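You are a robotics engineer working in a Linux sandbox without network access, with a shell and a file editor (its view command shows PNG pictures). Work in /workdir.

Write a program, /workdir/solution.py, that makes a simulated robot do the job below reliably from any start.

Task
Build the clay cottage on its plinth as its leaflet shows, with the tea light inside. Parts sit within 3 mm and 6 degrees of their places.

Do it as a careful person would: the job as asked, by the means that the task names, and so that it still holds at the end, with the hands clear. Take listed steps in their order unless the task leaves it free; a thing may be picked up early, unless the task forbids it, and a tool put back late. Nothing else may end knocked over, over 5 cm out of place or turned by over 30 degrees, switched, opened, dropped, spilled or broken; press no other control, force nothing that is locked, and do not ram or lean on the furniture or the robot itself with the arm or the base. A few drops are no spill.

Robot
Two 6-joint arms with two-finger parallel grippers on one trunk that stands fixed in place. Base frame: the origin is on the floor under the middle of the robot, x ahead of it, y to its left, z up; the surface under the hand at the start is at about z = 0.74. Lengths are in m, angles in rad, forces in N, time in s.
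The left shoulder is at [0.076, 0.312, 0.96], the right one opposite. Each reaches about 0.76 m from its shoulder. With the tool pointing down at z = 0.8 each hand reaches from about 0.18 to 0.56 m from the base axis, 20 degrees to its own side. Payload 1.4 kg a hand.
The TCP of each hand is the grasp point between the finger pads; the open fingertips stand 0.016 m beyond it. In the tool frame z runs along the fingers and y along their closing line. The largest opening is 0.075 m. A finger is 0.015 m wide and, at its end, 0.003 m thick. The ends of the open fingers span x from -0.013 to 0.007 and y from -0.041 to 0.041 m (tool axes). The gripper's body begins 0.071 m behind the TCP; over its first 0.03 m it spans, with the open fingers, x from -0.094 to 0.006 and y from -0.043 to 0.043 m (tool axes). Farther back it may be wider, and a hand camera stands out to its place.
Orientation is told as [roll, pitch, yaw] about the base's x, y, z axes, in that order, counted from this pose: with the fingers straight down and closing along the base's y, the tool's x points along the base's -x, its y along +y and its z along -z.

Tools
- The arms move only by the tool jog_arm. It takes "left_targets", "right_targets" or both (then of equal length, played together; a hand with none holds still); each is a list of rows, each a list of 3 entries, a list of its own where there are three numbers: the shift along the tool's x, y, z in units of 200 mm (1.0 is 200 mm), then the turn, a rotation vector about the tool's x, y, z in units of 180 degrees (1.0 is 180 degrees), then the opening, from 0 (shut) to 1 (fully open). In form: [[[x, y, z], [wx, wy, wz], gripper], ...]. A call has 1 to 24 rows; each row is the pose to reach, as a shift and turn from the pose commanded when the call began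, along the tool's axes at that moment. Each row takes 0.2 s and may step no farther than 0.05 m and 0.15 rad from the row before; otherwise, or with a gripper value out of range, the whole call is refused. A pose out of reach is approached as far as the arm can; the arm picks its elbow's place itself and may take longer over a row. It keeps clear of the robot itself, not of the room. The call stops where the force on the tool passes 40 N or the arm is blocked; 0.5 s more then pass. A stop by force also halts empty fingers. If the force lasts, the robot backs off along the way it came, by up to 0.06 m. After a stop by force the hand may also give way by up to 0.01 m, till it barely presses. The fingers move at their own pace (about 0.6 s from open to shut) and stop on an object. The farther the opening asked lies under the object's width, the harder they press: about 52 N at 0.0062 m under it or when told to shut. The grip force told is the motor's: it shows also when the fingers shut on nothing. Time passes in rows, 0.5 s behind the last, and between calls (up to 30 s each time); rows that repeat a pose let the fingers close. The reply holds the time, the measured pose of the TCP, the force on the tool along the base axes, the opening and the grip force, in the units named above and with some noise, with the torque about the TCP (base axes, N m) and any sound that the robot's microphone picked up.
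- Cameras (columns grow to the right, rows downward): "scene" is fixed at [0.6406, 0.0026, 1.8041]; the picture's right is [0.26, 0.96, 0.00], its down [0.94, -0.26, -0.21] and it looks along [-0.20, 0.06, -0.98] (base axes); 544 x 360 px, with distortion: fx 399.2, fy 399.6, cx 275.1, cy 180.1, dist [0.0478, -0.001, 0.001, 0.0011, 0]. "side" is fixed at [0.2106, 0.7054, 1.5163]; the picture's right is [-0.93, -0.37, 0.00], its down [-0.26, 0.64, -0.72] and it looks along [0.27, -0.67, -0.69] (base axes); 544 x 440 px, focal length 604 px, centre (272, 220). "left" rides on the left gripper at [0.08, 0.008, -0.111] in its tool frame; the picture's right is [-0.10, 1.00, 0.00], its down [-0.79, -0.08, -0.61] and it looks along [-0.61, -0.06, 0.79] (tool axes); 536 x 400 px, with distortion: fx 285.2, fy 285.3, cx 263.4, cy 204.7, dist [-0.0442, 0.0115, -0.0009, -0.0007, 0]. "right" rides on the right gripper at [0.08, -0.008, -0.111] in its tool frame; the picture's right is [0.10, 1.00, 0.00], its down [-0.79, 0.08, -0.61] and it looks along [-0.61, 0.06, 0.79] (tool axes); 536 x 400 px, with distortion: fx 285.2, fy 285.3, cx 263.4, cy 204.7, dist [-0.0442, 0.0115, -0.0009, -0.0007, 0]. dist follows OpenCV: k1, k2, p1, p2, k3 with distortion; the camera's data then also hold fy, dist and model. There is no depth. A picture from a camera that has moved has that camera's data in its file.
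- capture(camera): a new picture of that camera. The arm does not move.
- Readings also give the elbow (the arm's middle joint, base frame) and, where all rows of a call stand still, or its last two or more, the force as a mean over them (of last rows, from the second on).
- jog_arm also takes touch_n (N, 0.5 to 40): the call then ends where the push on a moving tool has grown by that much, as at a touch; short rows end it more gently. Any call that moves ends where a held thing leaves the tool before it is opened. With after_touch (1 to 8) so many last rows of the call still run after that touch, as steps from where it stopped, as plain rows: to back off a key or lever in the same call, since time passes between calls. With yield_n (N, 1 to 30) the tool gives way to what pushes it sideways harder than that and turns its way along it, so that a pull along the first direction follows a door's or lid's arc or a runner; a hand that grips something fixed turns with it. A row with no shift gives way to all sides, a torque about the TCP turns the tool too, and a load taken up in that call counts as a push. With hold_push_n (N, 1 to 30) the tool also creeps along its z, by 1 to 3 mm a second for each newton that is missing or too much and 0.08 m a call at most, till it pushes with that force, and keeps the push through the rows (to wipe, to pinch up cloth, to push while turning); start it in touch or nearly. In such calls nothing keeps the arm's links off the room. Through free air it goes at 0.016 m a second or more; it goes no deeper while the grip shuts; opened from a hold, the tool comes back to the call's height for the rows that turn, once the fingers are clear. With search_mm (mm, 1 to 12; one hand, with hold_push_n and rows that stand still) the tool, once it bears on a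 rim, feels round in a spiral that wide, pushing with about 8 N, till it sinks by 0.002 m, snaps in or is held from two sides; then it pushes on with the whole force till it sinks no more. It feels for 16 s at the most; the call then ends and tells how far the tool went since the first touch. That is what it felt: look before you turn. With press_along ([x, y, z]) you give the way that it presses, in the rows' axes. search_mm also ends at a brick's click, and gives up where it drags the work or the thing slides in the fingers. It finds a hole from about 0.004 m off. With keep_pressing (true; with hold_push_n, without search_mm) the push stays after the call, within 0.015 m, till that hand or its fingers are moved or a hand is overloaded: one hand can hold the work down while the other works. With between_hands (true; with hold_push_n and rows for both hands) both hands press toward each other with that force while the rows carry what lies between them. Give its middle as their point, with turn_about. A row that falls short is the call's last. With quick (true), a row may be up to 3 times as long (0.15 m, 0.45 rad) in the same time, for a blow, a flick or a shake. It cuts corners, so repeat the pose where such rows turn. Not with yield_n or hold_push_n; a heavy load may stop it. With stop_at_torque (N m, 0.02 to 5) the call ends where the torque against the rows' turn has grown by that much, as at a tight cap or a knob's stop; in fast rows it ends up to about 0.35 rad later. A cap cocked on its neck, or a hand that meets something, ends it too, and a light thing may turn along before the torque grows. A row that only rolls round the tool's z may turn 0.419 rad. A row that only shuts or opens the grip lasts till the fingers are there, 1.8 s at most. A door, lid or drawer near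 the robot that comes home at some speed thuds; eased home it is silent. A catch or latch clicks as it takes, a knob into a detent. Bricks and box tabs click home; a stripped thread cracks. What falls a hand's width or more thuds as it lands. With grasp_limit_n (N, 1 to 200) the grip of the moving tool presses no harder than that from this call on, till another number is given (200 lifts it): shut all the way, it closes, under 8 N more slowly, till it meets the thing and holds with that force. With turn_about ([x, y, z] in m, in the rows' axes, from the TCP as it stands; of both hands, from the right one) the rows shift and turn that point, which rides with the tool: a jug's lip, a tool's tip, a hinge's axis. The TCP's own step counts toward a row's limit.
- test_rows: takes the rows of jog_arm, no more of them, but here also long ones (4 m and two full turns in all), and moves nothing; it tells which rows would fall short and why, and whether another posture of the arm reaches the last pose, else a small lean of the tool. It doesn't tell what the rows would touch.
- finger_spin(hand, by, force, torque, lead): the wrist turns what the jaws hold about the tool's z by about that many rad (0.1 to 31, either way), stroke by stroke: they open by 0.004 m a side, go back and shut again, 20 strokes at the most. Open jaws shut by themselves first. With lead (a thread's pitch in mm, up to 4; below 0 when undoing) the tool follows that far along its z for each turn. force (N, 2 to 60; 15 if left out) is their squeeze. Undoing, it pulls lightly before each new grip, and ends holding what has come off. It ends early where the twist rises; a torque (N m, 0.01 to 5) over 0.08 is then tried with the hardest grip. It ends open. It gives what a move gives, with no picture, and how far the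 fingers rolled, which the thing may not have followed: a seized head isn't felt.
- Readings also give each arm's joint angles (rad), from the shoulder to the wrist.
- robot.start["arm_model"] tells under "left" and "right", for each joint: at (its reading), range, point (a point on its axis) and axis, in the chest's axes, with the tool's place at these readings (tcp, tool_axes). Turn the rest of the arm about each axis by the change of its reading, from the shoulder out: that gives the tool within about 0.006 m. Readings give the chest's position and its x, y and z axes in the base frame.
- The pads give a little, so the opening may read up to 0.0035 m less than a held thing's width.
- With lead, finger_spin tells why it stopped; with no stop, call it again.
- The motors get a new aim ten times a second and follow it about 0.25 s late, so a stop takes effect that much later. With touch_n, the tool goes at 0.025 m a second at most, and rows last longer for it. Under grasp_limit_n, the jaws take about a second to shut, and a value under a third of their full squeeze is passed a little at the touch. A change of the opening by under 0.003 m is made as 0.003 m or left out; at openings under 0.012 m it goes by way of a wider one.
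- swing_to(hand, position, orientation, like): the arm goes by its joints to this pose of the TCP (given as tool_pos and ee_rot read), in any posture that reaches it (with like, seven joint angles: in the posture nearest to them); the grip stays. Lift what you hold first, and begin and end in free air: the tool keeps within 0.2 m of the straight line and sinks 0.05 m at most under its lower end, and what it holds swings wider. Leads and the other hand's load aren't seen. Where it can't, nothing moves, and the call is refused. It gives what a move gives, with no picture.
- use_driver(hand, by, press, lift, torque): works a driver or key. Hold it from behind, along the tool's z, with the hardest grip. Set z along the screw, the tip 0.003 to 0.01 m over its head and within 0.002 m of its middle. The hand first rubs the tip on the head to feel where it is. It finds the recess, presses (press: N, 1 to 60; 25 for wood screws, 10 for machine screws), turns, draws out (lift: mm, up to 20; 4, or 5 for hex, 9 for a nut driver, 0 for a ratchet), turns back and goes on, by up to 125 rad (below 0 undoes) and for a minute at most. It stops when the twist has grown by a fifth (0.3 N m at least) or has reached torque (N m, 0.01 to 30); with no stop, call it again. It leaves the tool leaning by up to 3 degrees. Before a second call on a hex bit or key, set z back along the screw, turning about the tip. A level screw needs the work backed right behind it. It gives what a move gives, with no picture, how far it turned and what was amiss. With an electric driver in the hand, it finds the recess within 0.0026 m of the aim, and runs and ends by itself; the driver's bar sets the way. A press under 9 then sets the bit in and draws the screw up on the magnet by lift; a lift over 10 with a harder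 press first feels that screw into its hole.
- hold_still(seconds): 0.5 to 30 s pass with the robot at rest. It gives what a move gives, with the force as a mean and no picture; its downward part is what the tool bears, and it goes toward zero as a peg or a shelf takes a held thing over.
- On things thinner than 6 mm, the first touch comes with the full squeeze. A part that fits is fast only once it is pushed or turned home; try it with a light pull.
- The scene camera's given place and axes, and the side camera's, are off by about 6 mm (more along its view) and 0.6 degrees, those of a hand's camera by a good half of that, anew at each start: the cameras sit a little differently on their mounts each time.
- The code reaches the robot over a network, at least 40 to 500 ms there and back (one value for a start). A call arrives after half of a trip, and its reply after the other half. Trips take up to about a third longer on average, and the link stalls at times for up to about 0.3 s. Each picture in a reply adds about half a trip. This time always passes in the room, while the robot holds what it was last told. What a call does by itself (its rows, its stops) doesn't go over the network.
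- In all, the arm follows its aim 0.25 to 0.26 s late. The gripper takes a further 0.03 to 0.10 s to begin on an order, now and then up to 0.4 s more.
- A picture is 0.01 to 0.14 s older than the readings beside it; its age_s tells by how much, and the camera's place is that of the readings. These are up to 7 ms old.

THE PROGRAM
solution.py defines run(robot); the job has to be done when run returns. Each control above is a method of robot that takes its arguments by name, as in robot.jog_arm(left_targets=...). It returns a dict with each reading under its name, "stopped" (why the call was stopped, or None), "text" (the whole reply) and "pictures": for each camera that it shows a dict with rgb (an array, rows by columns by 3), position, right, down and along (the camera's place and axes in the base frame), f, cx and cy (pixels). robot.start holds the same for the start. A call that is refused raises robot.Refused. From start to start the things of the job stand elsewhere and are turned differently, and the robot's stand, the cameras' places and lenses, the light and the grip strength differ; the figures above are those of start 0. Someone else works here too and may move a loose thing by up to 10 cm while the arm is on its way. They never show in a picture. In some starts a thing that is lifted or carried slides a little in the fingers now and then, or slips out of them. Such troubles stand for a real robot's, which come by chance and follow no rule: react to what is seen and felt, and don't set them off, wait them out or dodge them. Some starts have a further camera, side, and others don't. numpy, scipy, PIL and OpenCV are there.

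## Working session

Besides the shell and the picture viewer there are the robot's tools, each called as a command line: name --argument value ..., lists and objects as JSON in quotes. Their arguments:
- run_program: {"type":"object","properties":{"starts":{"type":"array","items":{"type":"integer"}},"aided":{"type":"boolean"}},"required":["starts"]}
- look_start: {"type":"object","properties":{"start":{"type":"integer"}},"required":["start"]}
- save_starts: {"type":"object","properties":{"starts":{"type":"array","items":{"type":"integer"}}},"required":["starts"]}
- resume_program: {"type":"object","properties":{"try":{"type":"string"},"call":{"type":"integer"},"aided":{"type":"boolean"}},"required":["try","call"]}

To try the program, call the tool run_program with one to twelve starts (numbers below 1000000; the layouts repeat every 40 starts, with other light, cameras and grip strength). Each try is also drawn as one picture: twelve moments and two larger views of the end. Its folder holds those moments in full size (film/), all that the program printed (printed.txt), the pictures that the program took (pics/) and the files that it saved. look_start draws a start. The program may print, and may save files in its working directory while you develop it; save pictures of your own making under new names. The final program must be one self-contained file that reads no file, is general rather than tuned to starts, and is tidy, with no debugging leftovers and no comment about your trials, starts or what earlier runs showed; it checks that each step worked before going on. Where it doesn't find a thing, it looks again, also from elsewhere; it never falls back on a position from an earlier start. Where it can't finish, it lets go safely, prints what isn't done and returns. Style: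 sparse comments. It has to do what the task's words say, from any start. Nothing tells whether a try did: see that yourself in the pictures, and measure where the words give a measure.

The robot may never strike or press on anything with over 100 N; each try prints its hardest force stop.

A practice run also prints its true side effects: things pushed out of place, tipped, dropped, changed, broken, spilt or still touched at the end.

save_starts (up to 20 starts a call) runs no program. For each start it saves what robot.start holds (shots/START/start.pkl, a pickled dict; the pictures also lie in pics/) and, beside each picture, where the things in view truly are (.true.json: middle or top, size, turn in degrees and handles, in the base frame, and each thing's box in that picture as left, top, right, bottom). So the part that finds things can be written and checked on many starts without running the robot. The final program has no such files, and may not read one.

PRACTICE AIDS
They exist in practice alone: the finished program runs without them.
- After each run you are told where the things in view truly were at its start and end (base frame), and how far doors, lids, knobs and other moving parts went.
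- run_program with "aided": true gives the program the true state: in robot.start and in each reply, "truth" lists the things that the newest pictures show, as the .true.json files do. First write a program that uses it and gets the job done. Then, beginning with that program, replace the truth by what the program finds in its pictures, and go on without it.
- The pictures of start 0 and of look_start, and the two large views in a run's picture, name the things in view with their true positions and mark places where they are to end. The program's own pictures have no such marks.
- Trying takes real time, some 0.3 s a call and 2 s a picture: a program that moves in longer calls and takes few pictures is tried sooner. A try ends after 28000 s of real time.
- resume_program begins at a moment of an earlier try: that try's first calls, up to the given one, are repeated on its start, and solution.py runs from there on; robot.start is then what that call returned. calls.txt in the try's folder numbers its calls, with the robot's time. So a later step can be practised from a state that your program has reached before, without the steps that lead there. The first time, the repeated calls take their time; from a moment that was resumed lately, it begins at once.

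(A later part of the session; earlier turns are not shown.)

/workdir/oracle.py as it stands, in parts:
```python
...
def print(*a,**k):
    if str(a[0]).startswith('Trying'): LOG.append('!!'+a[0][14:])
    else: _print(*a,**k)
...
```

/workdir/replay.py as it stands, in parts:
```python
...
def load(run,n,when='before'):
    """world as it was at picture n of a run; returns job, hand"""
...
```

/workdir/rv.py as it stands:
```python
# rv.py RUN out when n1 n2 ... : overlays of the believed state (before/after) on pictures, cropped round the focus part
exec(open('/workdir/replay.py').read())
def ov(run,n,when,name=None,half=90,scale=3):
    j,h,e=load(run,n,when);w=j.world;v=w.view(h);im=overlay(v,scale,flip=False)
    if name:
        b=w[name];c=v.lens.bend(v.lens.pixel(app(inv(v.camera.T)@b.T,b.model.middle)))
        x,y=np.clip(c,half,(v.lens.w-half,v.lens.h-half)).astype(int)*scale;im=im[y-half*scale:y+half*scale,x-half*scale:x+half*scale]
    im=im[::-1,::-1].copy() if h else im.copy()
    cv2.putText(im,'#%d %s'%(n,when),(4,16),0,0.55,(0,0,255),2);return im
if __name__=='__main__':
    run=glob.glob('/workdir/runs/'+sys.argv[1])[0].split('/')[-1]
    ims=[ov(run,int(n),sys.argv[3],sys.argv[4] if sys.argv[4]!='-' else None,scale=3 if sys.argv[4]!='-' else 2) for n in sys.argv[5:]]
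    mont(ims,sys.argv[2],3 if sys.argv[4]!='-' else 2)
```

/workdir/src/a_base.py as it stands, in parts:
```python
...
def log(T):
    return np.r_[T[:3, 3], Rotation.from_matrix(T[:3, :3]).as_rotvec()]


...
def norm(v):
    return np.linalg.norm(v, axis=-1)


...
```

View /tmp/a.png

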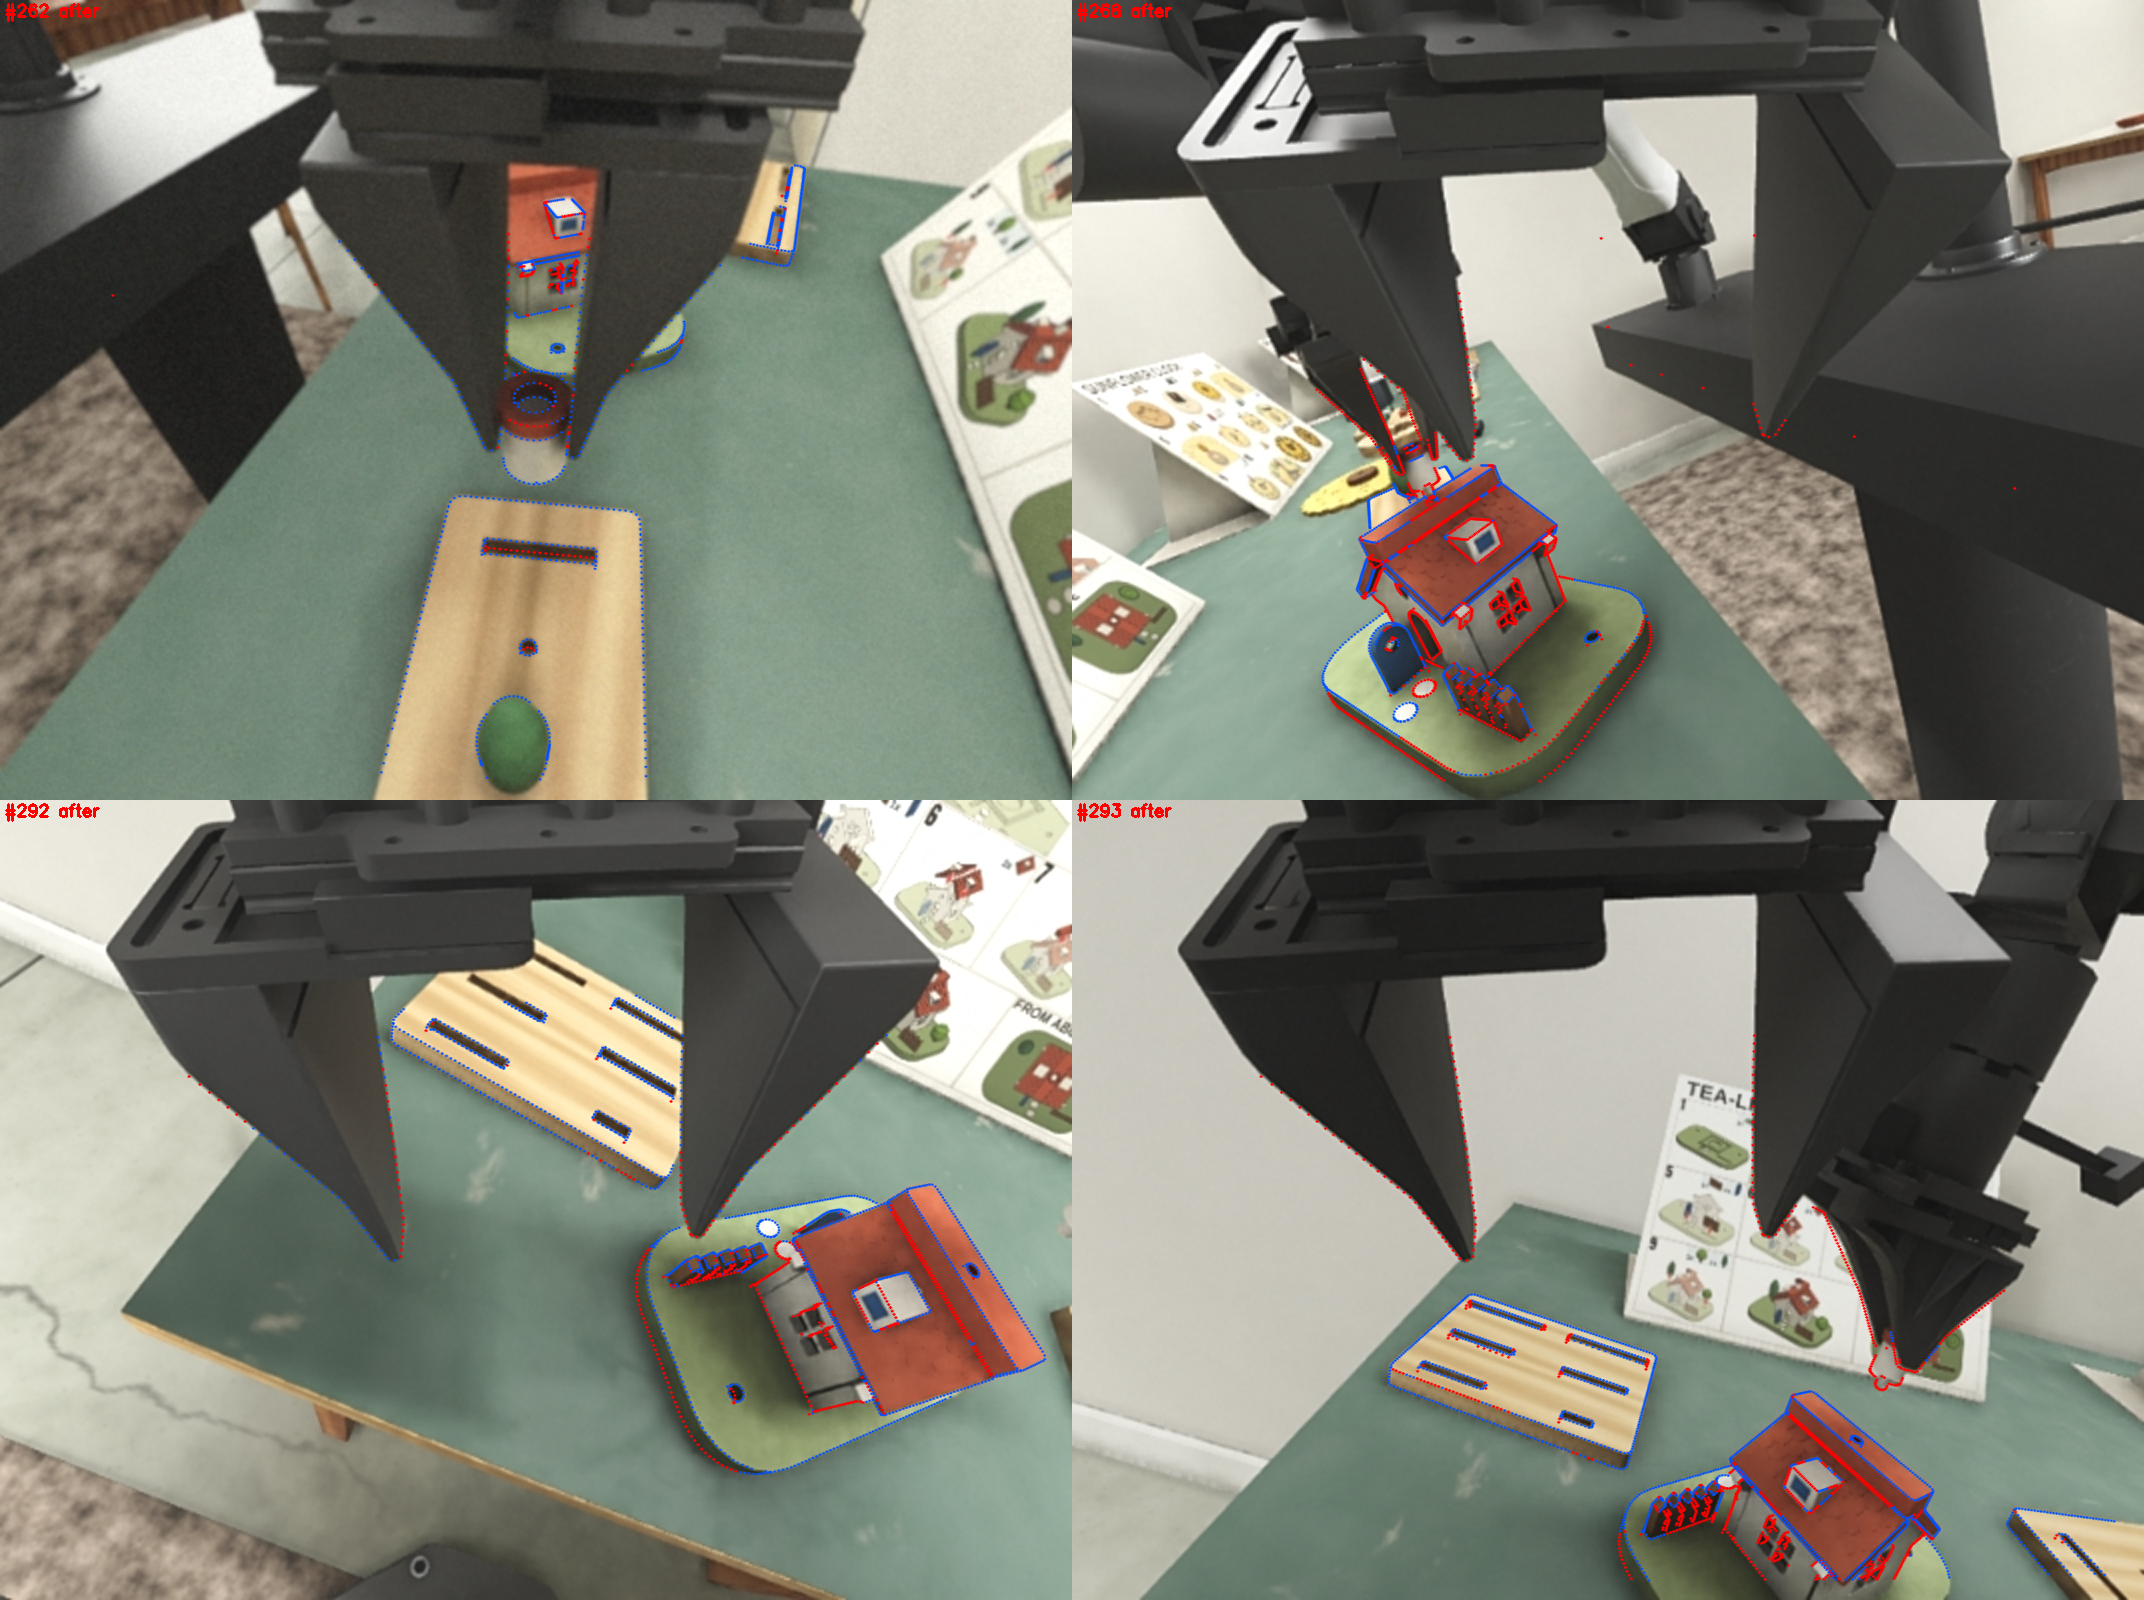

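```bash
cd /workdir && cat src/e_view.py
```

```text
# ---------------------------------------------------------------- seeing

# Per material: log(red / green) and log(blue / green) against white, and log brightness against the table top.
PALETTE = np.array([(-0.03, 0.04, -2.5, -0.5), (-0.09, -0.22, -0.3, 0.9), (0, 0, -0.1, 1.2), (0.11, -0.2, -0.2, 1.0),
                    (0.55, -0.22, -0.6, 0.9), (-0.5, 0.4, -1.2, 0.6), (0.3, -0.26, -1.2, 0.3), (-0.36, -0.29, -1.4, 0.2),
                    (-0.2, -0.6, -0.7, 0.8), (0.03, -0.04, -0.7, 0.6), (0.22, -0.55, -0.3, 1.0), (-0.01, -0.06, -0.4, 1.2), (-0.17, -0.04, -0.7, 0.4)])


class Match:
    """How well a body's model agrees with a picture."""

    def __init__(self, edges=0, worth=0.0, fit=0.0, pixels=0, fill=0.0):
        self.edges, self.worth, self.fit, self.pixels, self.fill = edges, worth, fit, pixels, fill

    @property
    def good(self):
        return self.edges >= 12 and self.fit > 0.55 and (self.fill > 0.4 or self.pixels < 30)

    @property
    def absent(self):
        return self.edges >= 40 and self.pixels > 150 and self.fit + self.fill / 2 < 0.85 and not self.good


def support(found):
    """The length of edges that agree, beyond what chance would give."""
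    return sum(match.worth * (match.fit - 0.35) for match in found.values() if match.good)


class Trace:
    """A body's edge samples in a picture. Twists are motions of the body along the camera's axes."""

    def __init__(self, view, body):
        self.view, self.body, self.twist, self.fit = view, body, np.zeros(6), 0.0
        i, self.normal, *self.sides, self.worth = view.outline(body)
        to_camera = inv(view.camera.T)
        self.X = app(to_camera @ body.T, body.model.points[i])
        self.uv = view.lens.pixel(self.X)
        self.D = adjoint(to_camera) @ (body.jacobian() - view.camera.jacobian())
        self.prior = self.D @ body.filter.P @ self.D.T
        J = self.motion(self.X)
        self.doubt = np.percentile(np.sqrt(((J @ self.prior) * J).sum(1).clip(0)), 90) if len(i) else 0
        self.reach = np.ceil(np.clip(3 * self.doubt + 1.5, 3, 45))

    def edges(self):
        offset, weight = self.view.crossings(self.uv, self.normal, self.reach, *self.sides)
        if self.body not in self.view.screens:
            weight = weight * ~self.view.lens.pick(self.view.hidden, self.uv[:, None] + offset[..., None] * self.normal[:, None])
        return offset, weight

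    def motion(self, X):
        """How far, in pixels, a twist moves the samples along their normals."""
        along = self.normal * self.view.lens.f
        g = np.c_[along / X[:, 2:], -(along * X[:, :2]).sum(1) / X[:, 2] ** 2]
        return np.c_[g, np.cross(X, g)]

    def expected(self):
        return ((self.view.lens.pixel(app(exp(self.twist), self.X)) - self.uv) * self.normal).sum(1)

    def votes(self, shifts, width):
        step = 1 + len(self.uv) // 200
        offset, weight, normal, worth = (values[::step] for values in (*self.edges, self.normal, self.worth))
        return (weight * np.exp(-0.5 * ((offset - (shifts @ normal.T)[..., None]) / width) ** 2)).max(2) @ worth * step

    def equations(self, width, expected=None):
        """The information and the pull of the edges that lie about where they are expected."""
        (offset, weight), now = self.edges, self.expected()
        odds = weight * np.exp(-0.5 * ((offset - (now if expected is None else expected)[:, None]) / width) ** 2)
        odds /= odds.sum(1, keepdims=True) + 0.08
        trust, J = odds.sum(1), self.motion(app(exp(self.twist), self.X))
        weighted = J.T * (trust * self.worth / (0.8 * width) ** 2)
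        return weighted @ J, weighted @ ((odds * offset).sum(1) / trust.clip(1e-9) - now + J @ self.twist)

    def softened(self, width, expected=None, coarse=False):
        """The same, allowing for the model's own errors."""
        information, pull = self.equations(width, expected)
        about = adjoint(pose(self.X.mean(0)))
        floor = about @ np.diag(np.square(spread(0.08, 0.08) * (1 + 3 * self.X[:, 2].mean()) * (4 if coarse else 1))) @ about.T
        soften = np.linalg.inv(np.eye(6) + information @ floor) / (6 if coarse else 1)
        return soften @ information, soften @ pull

    def judge(self, tolerance):
        offset, weight = self.edges
        self.fit = ((weight > 0.15) & (np.abs(offset - self.expected()[:, None]) < tolerance)).any(1) @ self.worth / self.worth.sum()
        if self.twist @ np.linalg.solve(self.prior + 1e-12 * np.eye(6), self.twist) > 45:
            self.fit = min(self.fit, 0.3)


class View:
    """One picture, and the bodies that are expected in it."""

    def __init__(self, camera, picture, bodies, screens):
        self.camera, self.bodies, self.screens = camera, bodies, screens
        self.lens = Lens(picture)
        self.image = picture['rgb'].astype(np.float32)
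        self.grid = np.stack(np.meshgrid(np.arange(self.lens.w), np.arange(self.lens.h)), -1).astype(np.float32)
        self.flat = cv2.GaussianBlur(self.lens.sample(self.image, self.grid), (0, 0), 0.7)
        self.found, self.shown, self.drawn = collections.defaultdict(Match), [], []
        self.refresh()
        self.balance()

    def refresh(self):
        """Draws the bodies anew if any of them has moved."""
        shown, to_camera = [b for b in self.bodies + self.screens if b.known], inv(self.camera.T)
        drawn = [to_camera @ b.T for b in shown]
        if shown == self.shown and np.allclose(drawn, self.drawn, atol=1e-6):
            return
        self.shown, self.drawn = shown, drawn
        self.near, self.item, self.face = draw(self.lens, [(b.model, T) for b, T in zip(self.shown, self.drawn)])
        self.farthest = cv2.erode(self.near, np.ones((3, 3)))
        self.mat = np.full(self.item.shape, -1, np.int8)
        self.shade = np.ones(self.item.shape, np.float32)
        self.areas = np.bincount(self.item.ravel() + 1, minlength=len(shown) + 1)[1:]
        for k in np.flatnonzero(self.areas):
            body, here = shown[k], self.item == k
            self.mat[here] = body.model.mats[self.face[here]]
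            self.shade[here] = self.shading(body)[self.face[here]]
        self.hidden = cv2.dilate(np.uint8(self.mat == DARK), np.ones((7, 7))) > 0

    @staticmethod
    def shading(body):
        return (0.7 + 0.3 * body.model.normals @ body.T[2, :3]) * np.where(body.model.sunk, 0.6, 1)

    def ground(self, uv, height):
        rays = self.lens.ray(uv) @ self.camera.T[:3, :3].T
        eye = self.camera.T[:3, 3]
        return eye + rays * ((height - eye[2]) / np.minimum(rays[..., 2:], -1e-6))

    @staticmethod
    def tones(rgb):
        level = np.log(rgb.clip(0) + 8)
        return np.stack([level[..., 0] - level[..., 1], level[..., 2] - level[..., 1], level.max(-1)], -1)

    def balance(self):
        """Takes the camera's colour cast and exposure from the bare table top."""
        x, y, _ = np.moveaxis(self.ground(self.grid[::4, ::4], TABLE), -1, 0)
        bare = (self.item[::4, ::4] < 0) & (x > 0.2) & (x < 0.8) & (np.abs(y) < 0.42)
        tones = self.tones(self.flat[::4, ::4][bare])
        few = tones[::1 + len(tones) // 400]
        cloth = self.camera.cloth
        if cloth is None:
            cloth = few[np.argmax(np.exp(-0.5 * (norm((few[:, None] - few) * (1, 1, 0.15)) / 0.03) ** 2).sum(1) * (np.abs(few[:, 2] - 4.9) < 0.7))]
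        for width in 0.08, 0.06, 0.04, 0.04:
            weight = np.exp(-0.5 * (norm(tones[:, :2] - cloth[:2]) / width) ** 2) * (np.abs(tones[:, 2] - cloth[2]) < 0.5)
            cloth = (weight @ tones + 50 * cloth) / (weight.sum() + 50)
        self.camera.cloth = cloth
        self.neutral = np.float32(cloth - (*PALETTE[CLOTH, :2], 0))

    def balanced(self, rgb):
        """Tones without the cast, which itself fades in the highlights."""
        return self.tones(rgb) - self.neutral * (1 - ((rgb[..., 1:2] - 200) / 55).clip(0, 1) * np.float32((0.8, 0.8, 0)))

    def likeness(self, rgb, mat, lenient=1.0):
        """From 0 to 1, how much colours look like a material, be it pale with light or deep in shade."""
        tone, proto = self.balanced(rgb), np.float32(PALETTE[mat])
        hue, size = proto[..., :2], norm(proto[..., :2])
        depth = ((tone[..., :2] * hue).sum(-1) / (size ** 2 + 1e-6)).clip(0.65, 1.6)
        miss = norm(tone[..., :2] - depth[..., None] * hue) / (0.04 + 0.13 * size)
        stray = (tone[..., 2] - tone[..., 2].clip(proto[..., 2], proto[..., 3])) / 0.2
        glare = ((rgb.min(-1) - 225) / 20).clip(0, 1) * (size < 0.1) * (proto[..., 3] > 1)
        return np.maximum(np.exp(-0.5 * (miss ** 2 + (stray / lenient ** 2) ** 2) / lenient ** 2), glare)

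    def outline(self, body):
        """The body's edge samples that should show, with the side on which its face lies and what lies beyond."""
        k = self.shown.index(body)
        model, T, lens = body.model, self.drawn[k], self.lens
        X = app(T, model.points)
        facing = -((model.normals @ T[:3, :3].T)[model.sides] * X[:, None]).sum(2) / norm(X)[:, None]
        front, sunk = facing > 0, model.sunk[model.sides]
        edge_on = ((np.abs(facing) < 0.17) & ~sunk).any(1)
        uv = lens.pixel(X)
        along = lens.pixel(X + model.spacing * model.tangents @ T[:3, :3].T) - uv
        length = norm(along).clip(1e-9)
        normal = np.c_[along[:, 1], -along[:, 0]] / length[:, None] * np.where(front[:, :1], 1, -1)
        face = np.where(front[:, 0], model.sides[:, 0], model.sides[:, 1])
        ok = ((front[:, 0] != front[:, 1]) | (front.all(1) & model.sharp)) & ~(edge_on & sunk.any(1))
        ok &= lens.inside(uv, 5) & (X[:, 2] > 0.02) & (length > 0.25 * model.spacing * lens.f[0] / X[:, 2].clip(0.02))
        ok &= lens.pick(self.farthest, uv) < 1 / (X[:, 2] * 0.985).clip(0.01)
        ok &= lens.pick(self.mat, uv + 1.6 * normal) == model.mats[face]
        beyond = lens.pick(self.mat, uv - 1.6 * normal)
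        if body in self.screens:
            ok &= (beyond != DARK) & (model.points[:, 2] > -0.05) & (uv[:, 1] < 0.71 * lens.h)
        else:
            ok &= ~lens.pick(self.hidden, uv)
        contrast = np.log(self.shading(body)[face] / lens.pick(self.shade, uv - 1.6 * normal))
        crease = beyond == model.mats[face]
        ok &= ~crease | (np.abs(contrast) > 0.2) & ~edge_on
        i = np.flatnonzero(ok)
        return i, normal[i], model.mats[face[i]], beyond[i], contrast[i], np.minimum(length[i] / 6, 1) * np.where(crease[i], 0.6, 1)

    def crossings(self, uv, normal, reach, mat, beyond, contrast):
        """Along each normal: the offsets of the likeliest edges in the picture, and their weights."""
        steps = np.arange(-reach - 2.5, reach + 2.6, 0.5)
        lines = uv[:, None] + steps[:, None] * normal[:, None]
        profile = np.mean([self.lens.sample(self.image, lines + w * normal[:, None, ::-1] * (1, -1)) for w in (-1.2, 0, 1.2)], 0)
        slope = gaussian_filter1d(profile, 1.3, axis=1, order=1) * 2
        strength = norm(slope)
        peak = np.zeros_like(strength)
        peak[:, 4:-4] = strength[:, 4:-4] * (strength[:, 4:-4] > strength[:, 3:-5]) * (strength[:, 4:-4] >= strength[:, 5:-3])
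        j = np.argsort(-peak, 1)[:, :3 + int(reach) // 5].clip(4, len(steps) - 5)
        row = np.arange(len(uv))[:, None]
        a, b, c = strength[row, j - 1], strength[row, j], strength[row, j + 1]
        offset = steps[j] + 0.25 * ((a - c) / np.minimum(a - 2 * b + c, -1e-6)).clip(-2, 2)
        inner, outer = (self.likeness(profile[row, j + o], mat[:, None], 1.7) for o in (4, -4))
        polarity = slope[row, j].sum(2) * np.sign(contrast)[:, None] > 0
        darker = profile[row, j + np.where(contrast > 0, -4, 4)[:, None]].max(2) < 0.6 * profile[row, j + np.where(contrast > 0, 4, -4)[:, None]].max(2)
        crease = polarity * np.maximum(inner, outer) * np.maximum(np.minimum(inner, outer), 0.7 * darker)
        border = inner * (1.05 - outer / (outer + inner + 1e-3) * 1.6).clip(0.1, 1)
        weight = np.where((mat == beyond)[:, None], crease, border) * ((peak[row, j] - 3) / 8).clip(0, 1)
        return offset, weight

    def align(self, traces, coarse=False):
        """Draws the models onto the picture's edges together. The filter is told of those that agree, which are returned."""
        filter, starts, widths = self.camera.filter, [None] * len(traces), [max(trace.doubt, 0.8) for trace in traces]
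        if coarse:
            reach = max(trace.reach for trace in traces)
            shifts, width = np.array(list(itertools.product(np.linspace(-reach, reach, 21), repeat=2))), max(reach / 8, 1.5)
            shift = shifts[np.argmax(sum(trace.votes(shifts, width) for trace in traces) * np.exp(-0.1 * (norm(shifts) / reach) ** 2))]
            starts, widths = [trace.normal @ shift for trace in traces], [1.5 * width] * len(traces)
        D = np.concatenate([trace.D for trace in traces])
        prior, finest = D @ filter.P @ D.T, 1.0 if coarse else 0.7
        for widths in np.geomspace(widths, finest, 9):
            informations, pulls = zip(*map(Trace.softened, traces, widths, starts))
            twists = prior @ np.linalg.solve(np.eye(len(D)) + block_diag(*informations) @ prior, np.concatenate(pulls))
            for trace, twist in zip(traces, twists.reshape(-1, 6)):
                trace.twist = twist
            starts = [None] * len(traces)
        for trace in traces:
            trace.judge(1.6 if coarse else 1.1)
        agreeing = [trace for trace in traces if trace.fit > (0.4 if coarse else 0.55)]
        if agreeing:
            informations, pulls = zip(*[trace.softened(finest, None, coarse) for trace in agreeing])
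            filter.update(np.concatenate([trace.D for trace in agreeing]), block_diag(*informations), np.concatenate(pulls))
        return agreeing

    def fill(self, body):
        """How many pixels the body should cover, and the share of them that have its colours."""
        here = cv2.erode(np.uint8(self.item == self.shown.index(body)), np.ones((3, 3))) > 0
        rows, columns = np.nonzero(here & (~self.hidden | (body in self.screens)) & (self.shade > 0.5))
        if not len(rows):
            return 0, 0.0
        few = np.s_[rows[::1 + len(rows) // 800], columns[::1 + len(rows) // 800]]
        return len(rows), np.mean(self.likeness(self.flat[few], self.mat[few], 1.5) > 0.25)

    def match(self, bodies):
        """Fits bodies to the picture: coarsely, one group after another, while their places are in doubt, then all at once."""
        before, rounds, drawn, lost = self.camera.filter.state(), collections.Counter(), set(), []
        while True:
            self.refresh()
            traces = [Trace(self, body) for body in bodies if body not in [trace.body for trace in lost] and self.pixels(body)]
            traces = [trace for trace in traces if len(trace.uv) >= 12]
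            groups = collections.defaultdict(list)
            for trace in traces:
                if trace.reach > 7 and rounds[trace.body] < 2:
                    groups[trace.body.root].append(trace)
            if not groups:
                break
            group = max(groups.values(), key=lambda group: sum(trace.worth.sum() for trace in group))
            rounds.update(trace.body for trace in group)
            agreeing = self.align(group, coarse=True)
            drawn.update(trace.body for trace in agreeing)
            lost += [] if agreeing else group
        if traces:
            self.align(traces)
        found = {trace.body: Match(len(trace.uv), trace.worth.sum(), trace.fit, *self.fill(trace.body)) for trace in traces + lost}
        misled = [body for body in drawn if body in found and not found[body].good]
        if misled:
            self.camera.filter.restore(before)
            found.update(self.match([body for body in bodies if body not in misled]))
        return found

    def explain(self, bodies, suspects, enough=0.8):
        """Fits bodies, and tries for each suspect that fits poorly the changes that are given for it, each with the proof that it needs."""
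        filter = self.camera.filter
        before = filter.state()
        best, after = self.match(bodies), filter.state()
        for group, changes in suspects:
            kept, bar = before, 0
            for proof, change in changes:
                matches = [best[body] for body in group if body in best]
                worth = sum(match.worth for match in matches)
                if sum(match.edges for match in matches) < 20 or sum(match.worth * match.fit for match in matches) > enough * worth:
                    break
                filter.restore(before)
                change()
                changed, found = filter.state(), self.match(bodies)
                needed = proof * max(0.12 * worth, 6)
                if support(found) - needed > support(best) - bar:
                    best, after, kept, bar = found, filter.state(), changed, needed
            before = kept
        filter.restore(after)
        self.found.update(best)

    def pixels(self, body):
        return self.areas[self.shown.index(body)] if body in self.shown else 0

    def cloth(self):
        red, blue, _ = np.moveaxis(self.balanced(self.flat), -1, 0)
        return (self.likeness(self.flat, CLOTH, 1.3) > 0.3) & (red < -0.11) & (red < blue - 0.06)

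    def table_top(self):
        """The outline of the table, as far as the picture shows it."""
        _, labels, stats, _ = cv2.connectedComponentsWithStats(cv2.morphologyEx(np.uint8(self.cloth()), cv2.MORPH_OPEN, np.ones((3, 3))))
        areas = stats[1:, cv2.CC_STAT_AREA]
        rows, columns = np.nonzero(np.isin(labels, 1 + np.flatnonzero(areas > 0.08 * areas.max())))
        points = self.ground(np.c_[columns, rows], TABLE)[:, :2]
        points = points[norm(points) < 1.3]
        return points[ConvexHull(points).vertices]

    def over(self, outline):
        """The pixels in which the inside of an outline on the table would show."""
        equations = ConvexHull(outline).equations
        coarse = (self.ground(self.grid[::2, ::2], TABLE)[..., :2] @ equations[:, :2].T + equations[:, 2]).max(-1) < 0
        return cv2.resize(np.uint8(coarse), None, fx=2, fy=2, interpolation=cv2.INTER_NEAREST)[:self.lens.h, :self.lens.w] > 0

    def search(self, group, attitudes, unseen, floor):
        """Tries a group of models in each attitude on each patch of its main colour. Returns the best score and pose."""
        model = group[0][0]
        main, pad = model.mats[0], 300
        mats = {mat for member, _ in group for mat in member.mats}
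        like = {mat: self.likeness(self.flat, mat, 1.15 if mat == main else 1.6) for mat in mats}
        patches = cv2.morphologyEx(np.uint8((like[main] > 0.4) & ~unseen), cv2.MORPH_CLOSE, np.ones((3, 3)))
        level = np.log(self.flat.max(-1) + 8)
        like['sunk'] = ((cv2.dilate(level, np.ones((7, 7))) - level) / 0.5).clip(0, 1)
        like['around'] = 0.4 * like[main] + 0.5 * (1 - self.likeness(self.flat, CLOTH, 2)) * (self.item < 0)
        like = {key: np.pad(np.float32(np.where(unseen, 0.3, image)), pad, constant_values=0.3) for key, image in like.items()}
        _, _, stats, centres = cv2.connectedComponentsWithStats(patches)
        to_camera, best = inv(self.camera.T), (0.0, None)
        for (_, _, width, height, area), centre in zip(stats[1:], centres[1:]):
            ground = floor(self.ground(centre, TABLE + 0.015))
            size = model.radius * self.lens.f[0] / app(to_camera, self.ground(centre, ground))[2]
            if not max(0.2 * size ** 2, 12) < area < 12 * size ** 2:
                continue
            reach = int(min(0.5 * size + 0.5 * max(max(width, height) - 2 * size, 0) + 3, 90))
            for R in attitudes:
                verts = model.verts @ R.T
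                lift = ground - verts[:, 2].min()
                middle = pose(R=R) @ pose(model.middle * (1, 1, 0))
                middle[2, 3] = verts[:, 2].mean()
                T = pose(self.ground(centre, lift + middle[2, 3]) - middle[:3, 3], R)
                score, shift = self.correlate([(m, to_camera @ T @ local) for m, local in group], like, pad, reach)
                if score > best[0]:
                    uv = self.lens.pixel(app(to_camera, T[:3, 3]))
                    best = score, pose(self.ground(uv + shift, T[2, 3]), R)
        return best

    def correlate(self, items, like, pad, reach):
        """The best shift of a drawing on the maps of likeness, and its score."""
        _, item, face = draw(self.lens, items)
        x, y, w, h = cv2.boundingRect(np.uint8(item >= 0))
        if np.sum(item >= 0) < 40:
            return 0.0, None
        rim = int(np.clip(0.06 * max(w, h), 4, 12))
        item, face = (np.pad(image[y:y + h, x:x + w], rim, constant_values=-1) for image in (item, face))
        mat, sunk = np.full(item.shape, -1), np.zeros(item.shape, bool)
        for k, (model, _) in enumerate(items):
            mat[item == k], sunk[item == k] = model.mats[face[item == k]], model.sunk[face[item == k]]
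        masks = {'sunk': sunk, **{key: (mat == key) & ~sunk for key in np.unique(mat[mat >= 0])}}
        window = np.s_[y + pad - rim - reach:y + pad + h + rim + reach, x + pad - rim - reach:x + pad + w + rim + reach]

        def mean(key, mask):
            return cv2.matchTemplate(like[key][window], np.float32(mask), cv2.TM_CCORR) / max(mask.sum(), 1)

        weights = {key: np.sqrt(mask.sum()) * (0.4 if key == 'sunk' else 1) for key, mask in masks.items() if mask.sum() > 16}
        score = sum(weight * mean(key, masks[key]) for key, weight in weights.items()) / max(sum(weights.values()), 1)
        inner, outer = (cv2.dilate(np.uint8(item >= 0), np.ones((2 * r + 1,) * 2)) for r in (1, rim))
        _, top, _, at = cv2.minMaxLoc(np.float32(score - mean('around', outer - inner)))
        return top, np.array(at) - reach

    def blobs(self, unseen, width):
        """Patches on the table of at least that width: their outlines, and the shares of white and of dark in them."""
        size = 2 * int(width / 2 * self.lens.f[0] / (self.camera.T[2, 3] - TABLE)) + 1
        other = np.uint8(~self.cloth() & ~unseen)
        other = cv2.morphologyEx(other, cv2.MORPH_CLOSE, np.ones((3, 3)))
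        count, labels = cv2.connectedComponents(cv2.morphologyEx(other, cv2.MORPH_OPEN, cv2.getStructuringElement(cv2.MORPH_ELLIPSE, (size, size))))
        for k in range(1, count):
            rows, columns = np.nonzero(labels == k)
            points = np.float32(self.ground(np.c_[columns, rows], TABLE)[:, :2] / MM)
            outline = cv2.approxPolyDP(cv2.convexHull(points), 3, True)[:, 0]
            if len(outline) > 2:
                yield outline, *(np.mean(self.likeness(self.flat[rows, columns], mat, 1.5) > 0.4) for mat in (WHITE, DARK))

    def leaflets(self, unseen):
        """Wedges for the leaflets, which lean back from a foot that faces the robot."""
        cloth = self.cloth()
        for outline, white, _ in self.blobs(unseen, 0.07):
            if white < 0.45 or cv2.contourArea(outline) < 6000:
                continue
            sides = np.roll(outline, -1, 0) - outline
            k = np.argmax(-sides[:, 1] * (sides[:, 1] / norm(sides)) ** 4)
            T = spot(*outline[k], TABLE / MM, np.arctan2(sides[k, 0], -sides[k, 1]) / DEG)
            x, y, _ = app(inv(T), np.c_[outline * MM, np.full(len(outline), TABLE)]).T / MM
            ends = np.array([y[x < 60].min(), y[x < 60].max()])
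            beyond = self.lens.pixel(app(inv(self.camera.T) @ T, np.array([(10, ends[0] - 25, 0), (10, ends[1] + 25, 0)]) * MM))
            hidden = ~(self.lens.inside(beyond, 0) & self.lens.pick(cloth, beyond))
            ends += np.array([-1, 1]) * (10 + hidden * max(420 - np.ptp(ends), 0))
            yield Block(Model().plate([(0, 0), (200, 0), (146, 265), (140, 265)], np.ptp(ends), WHITE).done(100, 25), T @ spot(0, ends.mean(), 0))

    def clutter(self, unseen, width):
        """Blocks for whatever else stands on the table; dark and white things are taken for tall ones."""
        return [Block(Model().prism(outline, 0, 75 if max(white, dark) > 0.4 else 35, CLOTH).done(100, 20), pose((0, 0, TABLE)))
                for outline, white, dark in self.blobs(unseen, width)]
```

```bash
cd /workdir && cat > t.py <<'E'
import pickle,glob,numpy as np,sys
np.set_printoptions(precision=2,suppress=True,linewidth=200)
for d in sorted(glob.glob('/workdir/runs/039_*')+glob.glob('/workdir/runs/038_*')):
    S=pickle.load(open(d+'/log.pkl','rb'));o=[]
    for k,side in enumerate(('left','right')):
        c=np.array([e['after']['hands'][k][2] for e in S if e['side']==side]);n=[e['n'] for e in S if e['side']==side]
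        m=np.median(c,0);dev=np.linalg.norm((c-m)[:,:2],axis=1)
        o.append('%s med %s maxdev %.3f@%d n>.04:%d  lvl %.2f..%.2f'%(side[0],m,dev.max(),n[dev.argmax()],(dev>0.04).sum(),(c-m)[:,2].min(),(c-m)[:,2].max()))
    print(d[-11:],*o)
S=pickle.load(open('/workdir/runs/039_start327/log.pkl','rb'))
for e in S:
    if e['side']=='left' and 250<e['n']<275 or e['side']=='left' and e['n']>288: print(e['n'],e['after']['hands'][0][2],end='; ')
E
python3 t.py
```

```text
38_start163 l med [-0.17 -0.13  4.77] maxdev 0.054@201 n>.04:4  lvl -0.21..0.18 r med [-0.19 -0.13  4.85] maxdev 0.023@376 n>.04:0  lvl -0.27..0.18
38_start165 l med [-0.13 -0.15  4.92] maxdev 0.193@218 n>.04:15  lvl -0.34..0.57 r med [-0.14 -0.13  4.88] maxdev 0.027@267 n>.04:0  lvl -0.26..0.23
38_start167 l med [-0.13 -0.12  5.02] maxdev 0.167@259 n>.04:2  lvl -0.46..0.18 r med [-0.16 -0.13  5.21] maxdev 0.105@64 n>.04:1  lvl -0.33..0.24
38_start169 l med [-0.13 -0.13  4.96] maxdev 0.028@156 n>.04:0  lvl -0.23..0.15 r med [-0.14 -0.1   4.9 ] maxdev 0.027@168 n>.04:0  lvl -0.41..0.19
38_start173 l med [-0.15 -0.08  4.85] maxdev 0.015@11 n>.04:0  lvl -0.21..0.10 r med [-0.14 -0.11  4.87] maxdev 0.013@26 n>.04:0  lvl -0.18..0.15
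38_start175 l med [-0.12 -0.12  5.07] maxdev 0.161@206 n>.04:2  lvl -0.29..0.19 r med [-0.13 -0.15  4.91] maxdev 0.019@300 n>.04:0  lvl -0.25..0.22
38_start177 l med [-0.2  -0.07  5.02] maxdev 0.047@43 n>.04:2  lvl -0.32..0.17 r med [-0.17 -0.1   5.08] maxdev 0.019@313 n>.04:0  lvl -0.26..0.20
38_start179 l med [-0.16 -0.1   5.  ] maxdev 0.016@18 n>.04:0  lvl -0.34..0.26 r med [-0.16 -0.09  5.  ] maxdev 0.019@15 n>.04:0  lvl -0.22..0.17
38_start184 l med [-0.13 -0.12  5.01] maxdev 0.017@204 n>.04:0  lvl -0.25..0.27 r med [-0.11 -0.11  5.23] maxdev 0.055@135 n>.04:3  lvl -0.38..0.25
38_start192 l med [-0.13 -0.14  4.98] maxdev 0.016@133 n>.04:0  lvl -0.37..0.16 r med [-0.14 -0.14  4.96] maxdev 0.026@283 n>.04:0  lvl -0.31..0.30
38_start199 l med [-0.11 -0.13  5.06] maxdev 0.037@156 n>.04:0  lvl -0.24..0.22 r med [-0.09 -0.13  5.2 ] maxdev 0.030@195 n>.04:0  lvl -0.39..0.18
38_start308 l med [-0.13 -0.13  4.94] maxdev 0.015@168 n>.04:0  lvl -0.27..0.20 r med [-0.16 -0.1   4.94] maxdev 0.029@62 n>.04:0  lvl -0.34..0.16
39_start173 l med [-0.15 -0.08  4.92] maxdev 0.172@21 n>.04:2  lvl -0.44..0.17 r med [-0.14 -0.1   4.98] maxdev 0.021@271 n>.04:0  lvl -0.29..0.24
39_start321 l med [-0.12 -0.13  4.95] maxdev 0.023@160 n>.04:0  lvl -0.51..0.19 r med [-0.19 -0.08  5.04] maxdev 0.024@154 n>.04:0  lvl -0.27..0.24
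39_start323 l med [-0.15 -0.14  5.04] maxdev 0.022@131 n>.04:0  lvl -0.29..0.23 r med [-0.16 -0.1   5.1 ] maxdev 0.023@216 n>.04:0  lvl -0.25..0.18
39_start327 l med [-0.16 -0.11  4.96] maxdev 0.244@288 n>.04:32  lvl -0.56..0.50 r med [-0.15 -0.13  4.97] maxdev 0.015@344 n>.04:0  lvl -0.35..0.18
39_start330 l med [-0.16 -0.14  5.15] maxdev 0.021@82 n>.04:0  lvl -0.33..0.25 r med [-0.15 -0.14  5.13] maxdev 0.024@205 n>.04:0  lvl -0.34..0.18
39_start337 l med [-0.16 -0.12  4.9 ] maxdev 0.040@119 n>.04:0  lvl -0.31..0.17 r med [-0.16 -0.11  4.93] maxdev 0.023@327 n>.04:0  lvl -0.22..0.29
39_start342 l med [-0.12 -0.12  4.95] maxdev 0.037@127 n>.04:0  lvl -0.25..0.16 r med [-0.14 -0.12  4.98] maxdev 0.034@108 n>.04:0  lvl -0.26..0.21
39_start345 l med [-0.15 -0.12  4.99] maxdev 0.171@275 n>.04:3  lvl -0.30..0.21 r med [-0.13 -0.12  5.  ] maxdev 0.020@163 n>.04:0  lvl -0.31..0.23
39_start348 l med [-0.16 -0.12  4.91] maxdev 0.020@156 n>.04:0  lvl -0.32..0.20 r med [-0.11 -0.15  4.91] maxdev 0.022@194 n>.04:0  lvl -0.45..0.20
39_start352 l med [-0.17 -0.09  4.99] maxdev 0.018@133 n>.04:0  lvl -0.35..0.20 r med [-0.17 -0.09  5.08] maxdev 0.025@212 n>.04:0  lvl -0.36..0.22
39_start356 l med [-0.17 -0.12  5.1 ] maxdev 0.175@264 n>.04:8  lvl -0.22..0.31 r med [-0.13 -0.13  5.09] maxdev 0.018@170 n>.04:0  lvl -0.26..0.18
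39_start359 l med [-0.11 -0.17  5.01] maxdev 0.041@180 n>.04:1  lvl -0.41..0.22 r med [-0.12 -0.12  5.12] maxdev 0.025@238 n>.04:0  lvl -0.39..0.23
253 [-0.15 -0.11  5.02]; 254 [-0.15 -0.1   5.12]; 256 [-0.16 -0.11  5.1 ]; 263 [ 0.01 -0.09  5.11]; 265 [ 0.04 -0.09  5.07]; 266 [ 0.09 -0.11  5.04]; 268 [ 0.09 -0.11  5.09]; 270 [ 0.09 -0.11  5.02]; 272 [ 0.09 -0.11  5.06]; 274 [ 0.09 -0.11  5.04]; 290 [ 0.09 -0.11  5.1 ]; 292 [-0.   -0.09  5.27]; 293 [-0.   -0.06  5.29]; 294 [ 0.   -0.06  5.42]; 296 [ 0.   -0.06  5.41]; 298 [ 0.   -0.06  5.35]; 300 [ 0.   -0.06  5.46]; 302 [ 0.   -0.06  5.34]; 304 [ 0.   -0.06  5.43]; 306 [ 0.   -0.06  5.31]; 308 [ 0.   -0.06  5.4 ]; 310 [ 0.   -0.06  5.37]; 312 [-0.16 -0.11  4.96]; 318 [-0.16 -0.11  4.88]; 320 [-0.16 -0.11  4.86]; 322 [-0.16 -0.11  4.86]; 324 [-0.16 -0.11  4.89]; 326 [-0.16 -0.11  4.86]; 328 [-0.16 -0.11  4.97]; 335 [-0.15 -0.11  4.98]; 337 [-0.15 -0.11  5.01]; 339 [-0.15 -0.11  4.98]; 341 [-0.15 -0.11  4.96]; 343 [-0.16 -0.11  4.92]; 345 [-0.15 -0.11  4.96]; 347 [-0.15 -0.11  5.08]; 350 [-0.16 -0.12  4.87]; 351 [-0.16 -0.11  4.98]; 
```

```bash
cd /workdir && grep -n "\.cloth\b" src/*.py replay.py step.py dev*.py rv.py | grep -v "cloth()" ; cat replay.py; cat step.py; cat src/d_world.py
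```

```text
src/d_world.py:53:        self.parent = self.local = self.last_seen = self.cloth = None
src/e_view.py:142:        cloth = self.camera.cloth
src/e_view.py:148:        self.camera.cloth = cloth
replay.py:23:        if cl is not None: h.camera.cloth=cl
exec(open('/workdir/dev2.py').read())
for f in ['src/h_plan.py','src/i_job.py']: exec(compile(open('/workdir/'+f).read(),f,'exec'))
class Rep(Still):
    def capture(s,camera): return {'pictures':{camera:s.pic}}
_logs={}
def picfile(run,n):
    fs=sorted(glob.glob(f'/workdir/runs/{run}/pics/*.png'),key=lambda f:(int(f.split('/')[-1].split('_')[0]),f))
    return fs[n-4+len([f for f in fs if '/000_' in f])]
def load(run,n,when='before'):
    """world as it was at picture n of a run; returns job, hand"""
    if run not in _logs: _logs[run]=pickle.load(open(f'/workdir/runs/{run}/log.pkl','rb'))
    e=[x for x in _logs[run] if x['n']==n][0];r=Rep(0);r.pic=loadpic(picfile(run,n))
    r.start['pictures']['scene']=loadpic(f'/workdir/runs/{run}/pics/000_scene.png')
    j=Job(r);w=j.world;w.overhead.put(None,np.eye(4),np.zeros(6))
    for h in w.hands: h.tool.untried=False
    st=e[when];w.filter.P=np.float64(e['before']['P']);w.top=st['top']
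    tools={'tool%d'%h.s:h.tool for h in w.hands}
    for k,o in enumerate(w.filter.owners):
        if isinstance(o,Frame):
            p,l=st['frames'][o.name+str(k)];o.local=l;o.parent=None if p is None else tools.get(p) or w[p]
    for h,t,(op,held,cl) in zip(w.hands,st['tools'],st['hands']):
        vars(h.tool).update(t);h.opening=op;h.body.model=gripper_at(round(op*1e4));h.held=w[held] if held else None
        if cl is not None: h.camera.cloth=cl
    return j,{h.side:h for h in w.hands}.get(e['side']),e
def wire(v,blocks,im,scale=2,col=(0,255,255),flip=True):
    if flip: im=im[::-1,::-1].copy()
    for b in blocks:
        V=app(inv(v.camera.T)@b.T,b.model.verts);uv=v.lens.bend(v.lens.pixel(V))
        for a,c in {tuple(x) for x in b.model.ends}:
            if min(V[a,2],V[c,2])>0.03: cv2.line(im,tuple(np.int32((uv[a]+.5)*scale)),tuple(np.int32((uv[c]+.5)*scale)),col,1,cv2.LINE_AA)
    return im[::-1,::-1].copy() if flip else im
exec(open('/workdir/replay.py').read())
def step(run,n,show=True):
    j,h,e=load(run,n,'before');w=j.world
    if show: im=overlay(w.view(h),2)
    T0=h.camera.T if h else None;L={t:t.local for t in w.things.values() if t.known};t0=time.time()
    v=w.look(h,[w[x] for x in e['focus'] if x])
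    print(n,'%.2fs'%(time.time()-t0),'cam',(log(inv(T0)@h.camera.T)*[1e3,1e3,1e3,57,57,57]).round(1) if h else '',e['focus'])
    for t,m in v.found.items():
        d=log(inv(L[t])@t.local)*[1e3,1e3,1e3,57,57,57]
        print('%14s'%t.name,m.edges,'%.2f %.2f'%(m.fit,m.fill),d.round(1) if np.abs(d).max()>0.5 else '')
    return [im,overlay(v,2)] if show else []
if __name__=='__main__':
    mont(sum([step(glob.glob('/workdir/runs/'+sys.argv[1])[0].split('/')[-1],int(n)) for n in sys.argv[2:]],[]),'/tmp/a.png',2,0.8)


# ---------------------------------------------------------------- what is known, and how well

def spread(shift, angle):
    """Six standard deviations from millimetres and degrees, each one number or three."""
    return np.r_[np.ones(3) * shift * MM, np.ones(3) * angle * DEG]


class Filter:
    """The joint covariance of all errors. Each owner folds corrections into its own values."""

    def __init__(self):
        self.P = np.zeros((0, 0))
        self.owners = []

    def allot(self, owner, sd):
        first = len(self.P)
        self.P = np.pad(self.P, (0, len(sd)))
        self.P[first:, first:] = np.diag(np.square(sd))
        self.owners.append(owner)
        return slice(first, len(self.P))

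    def fade(self, at, keep, sd):
        self.P[at] *= np.reshape(keep, (-1, 1))
        self.P[:, at] *= keep
        self.P[at, at] += np.diag(np.square(sd))

    def update(self, D, information, pull):
        PD = self.P @ D.T
        gain = PD @ np.linalg.inv(np.eye(len(D)) + information @ D @ PD)
        self.P -= gain @ information @ PD.T
        self.P = (self.P + self.P.T) / 2
        step = gain @ pull
        for owner in self.owners:
            owner.correct(step[owner.at])

    def state(self):
        return self.P.copy(), [dict(vars(owner)) for owner in self.owners]

    def restore(self, state):
        self.P = state[0].copy()
        for owner, values in zip(self.owners, state[1]):
            vars(owner).update(values)


class Frame:
    """A camera or a body, placed relative to what carries it."""

    def __init__(self, filter, name, model=None):
        self.filter, self.name, self.model = filter, name, model
        self.kind = name.rstrip(' 12')
        self.parent = self.local = self.last_seen = self.cloth = None
        self.at = filter.allot(self, np.zeros(6))

    @property
    def known(self):
        return self.local is not None and (self.parent is None or self.parent.known)

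    @property
    def T(self):
        return self.local if self.parent is None else self.parent.T @ self.local

    @property
    def root(self):
        return self.parent.root if isinstance(self.parent, Frame) else self

    def jacobian(self):
        J = np.zeros((6, len(self.filter.P))) if self.parent is None else self.parent.jacobian()
        J[:, self.at] += adjoint(self.T)
        return J

    def correct(self, step):
        if self.local is not None:
            self.local = self.local @ exp(step)

    def put(self, parent, local, sd):
        self.parent, self.local = parent, local
        self.filter.fade(self.at, 0, np.zeros(6))
        self.loosen(sd)

    def lose(self):
        self.last_seen = self.T[:3, 3] if self.known else self.last_seen
        self.parent = self.local = None

    def hand_to(self, parent, sd):
        self.put(parent, self.T if parent is None else inv(parent.T) @ self.T, sd)

    def loosen(self, sd):
        """Adds doubt along the frame's own axes, or along those of the tool that holds it.

        A held crown can roll any way, whereas a plate stays flat on the pads."""
        A = np.diag(sd)
        if self.model and isinstance(self.parent, Tool):
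            flat = (1, 0.5, 1, 0.3, 1, 0.3) if self.kind in PLATES else 1
            A = adjoint(inv(self.local)) * (np.r_[sd[:3], [sd[3:].max()] * 3] if self.kind in TREES else sd * flat)
        if self.kind in ROUND:
            A[5] = 0
        self.filter.P[self.at, self.at] += A @ A.T

    def seen_at(self, T, camera, sd):
        D = adjoint(inv(self.T)) @ (self.jacobian() - camera.jacobian())
        self.filter.update(D, np.diag(sd ** -2), log(inv(self.T) @ T) / sd ** 2)


class Tool:
    """Where a hand truly is: each joint's reading plus a learnt error and a wandering slack."""

    # Per joint: offset, two terms of the angle, sag under load, play under load, play by direction, slack.
    PRIOR = np.array([[28, 16, 18, 45, 35, 45], [20, 25, 20, 20, 15, 10], [15, 15, 15, 10, 10, 5], [0, 2, 3, 10, 10, 5],
                      [0, 0, 0, 5, 4, 5], [3, 1, 1, 2, 2, 2], [2, 2, 2.5, 3, 3, 3]]) * 1e-3
    USUAL = np.array([0.2, 0.6, 1.4, 1.1, 1.57, 0])
    USUAL_LOAD = np.array([0, 9.0, 6.0, 0, 0, 0])
    known = True

    def __init__(self, filter, s, reading):
        self.filter, self.s = filter, s
        self.at = filter.allot(self, self.PRIOR.ravel())
        self.reading, self.direction = reading, np.zeros(6)
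        self.forget()

    def forget(self):
        self.errors, self.untried = np.zeros_like(self.PRIOR), True
        self.filter.fade(self.at, 0, self.PRIOR.ravel())
        self.read(self.reading)

    def terms(self, q, direction):
        load = gravity_torques(self.s, links(self.s, q))
        return np.array([np.ones(6), np.sin(q - self.USUAL), 1 - np.cos(q - self.USUAL), load - self.USUAL_LOAD,
                         np.tanh(load / 0.05), direction, np.ones(6)])

    def read(self, reading):
        travel = reading - self.reading
        keep = np.exp(-np.abs(travel) / 0.15 - norm(travel) / 0.6 - 0.02)
        self.errors = np.r_[self.errors[:-1], self.errors[-1:] * keep]
        self.filter.fade(slice(self.at.stop - 6, self.at.stop), keep, self.PRIOR[-1] * np.sqrt(1 - keep ** 2))
        self.direction = np.clip(self.direction + travel / 0.005, -1, 1)
        self.reading, self.basis = reading, self.terms(reading, self.direction)
        self.correct(0 * self.PRIOR.ravel())

    def correct(self, step):
        self.errors = self.errors + step.reshape(-1, 6)
        self.q = self.reading + (self.errors * self.basis).sum(0)
        *self.joints, self.T = links(self.s, self.q)

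    def jacobian(self):
        axes = np.array([F[:3, :3] @ axis for F, axis in zip(self.joints, joint_axes(self.s))])
        screws = np.c_[np.cross([F[:3, 3] for F in self.joints], axes), axes].T
        J = np.zeros((6, len(self.filter.P)))
        J[:, self.at] = (screws[:, None] * self.basis).reshape(6, -1)
        return J

    def loosen(self, times=3):
        self.filter.fade(slice(self.at.stop - 6, self.at.stop), 1, times * self.PRIOR[-1])

    def solve(self, T):
        """True joint angles for poses, and how far their readings would stay from any limit and from full stretch."""
        q = solve_joints(self.s, T)
        read = q - self.errors[0] - self.errors[1] * np.sin(q - self.USUAL) - self.errors[2] * (1 - np.cos(q - self.USUAL))
        bend = np.minimum(q, read)[..., 2] - CRANK
        stretch = np.minimum(bend - 0.24, UPPER[3] - read[..., 3] + 0.5 * (bend - 0.6))
        return q, np.min([np.minimum(read - LOWER, UPPER - read).min(-1), stretch, np.sin(read[..., 4]) - 0.3], 0)

    def readings_for(self, postures):
        """What the joints will read as they truly pass through these postures."""
        errors, last, direction, readings = self.errors.copy(), self.q, self.direction, []
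        for q in postures:
            errors[-1] *= np.exp(-np.abs(q - last) / 0.15 - norm(q - last) / 0.6)
            direction, last = np.clip(direction + (q - last) / 0.005, -1, 1), q
            readings.append(q - (errors * self.terms(q - self.q + self.reading, direction)).sum(0))
        return np.array(readings)
```

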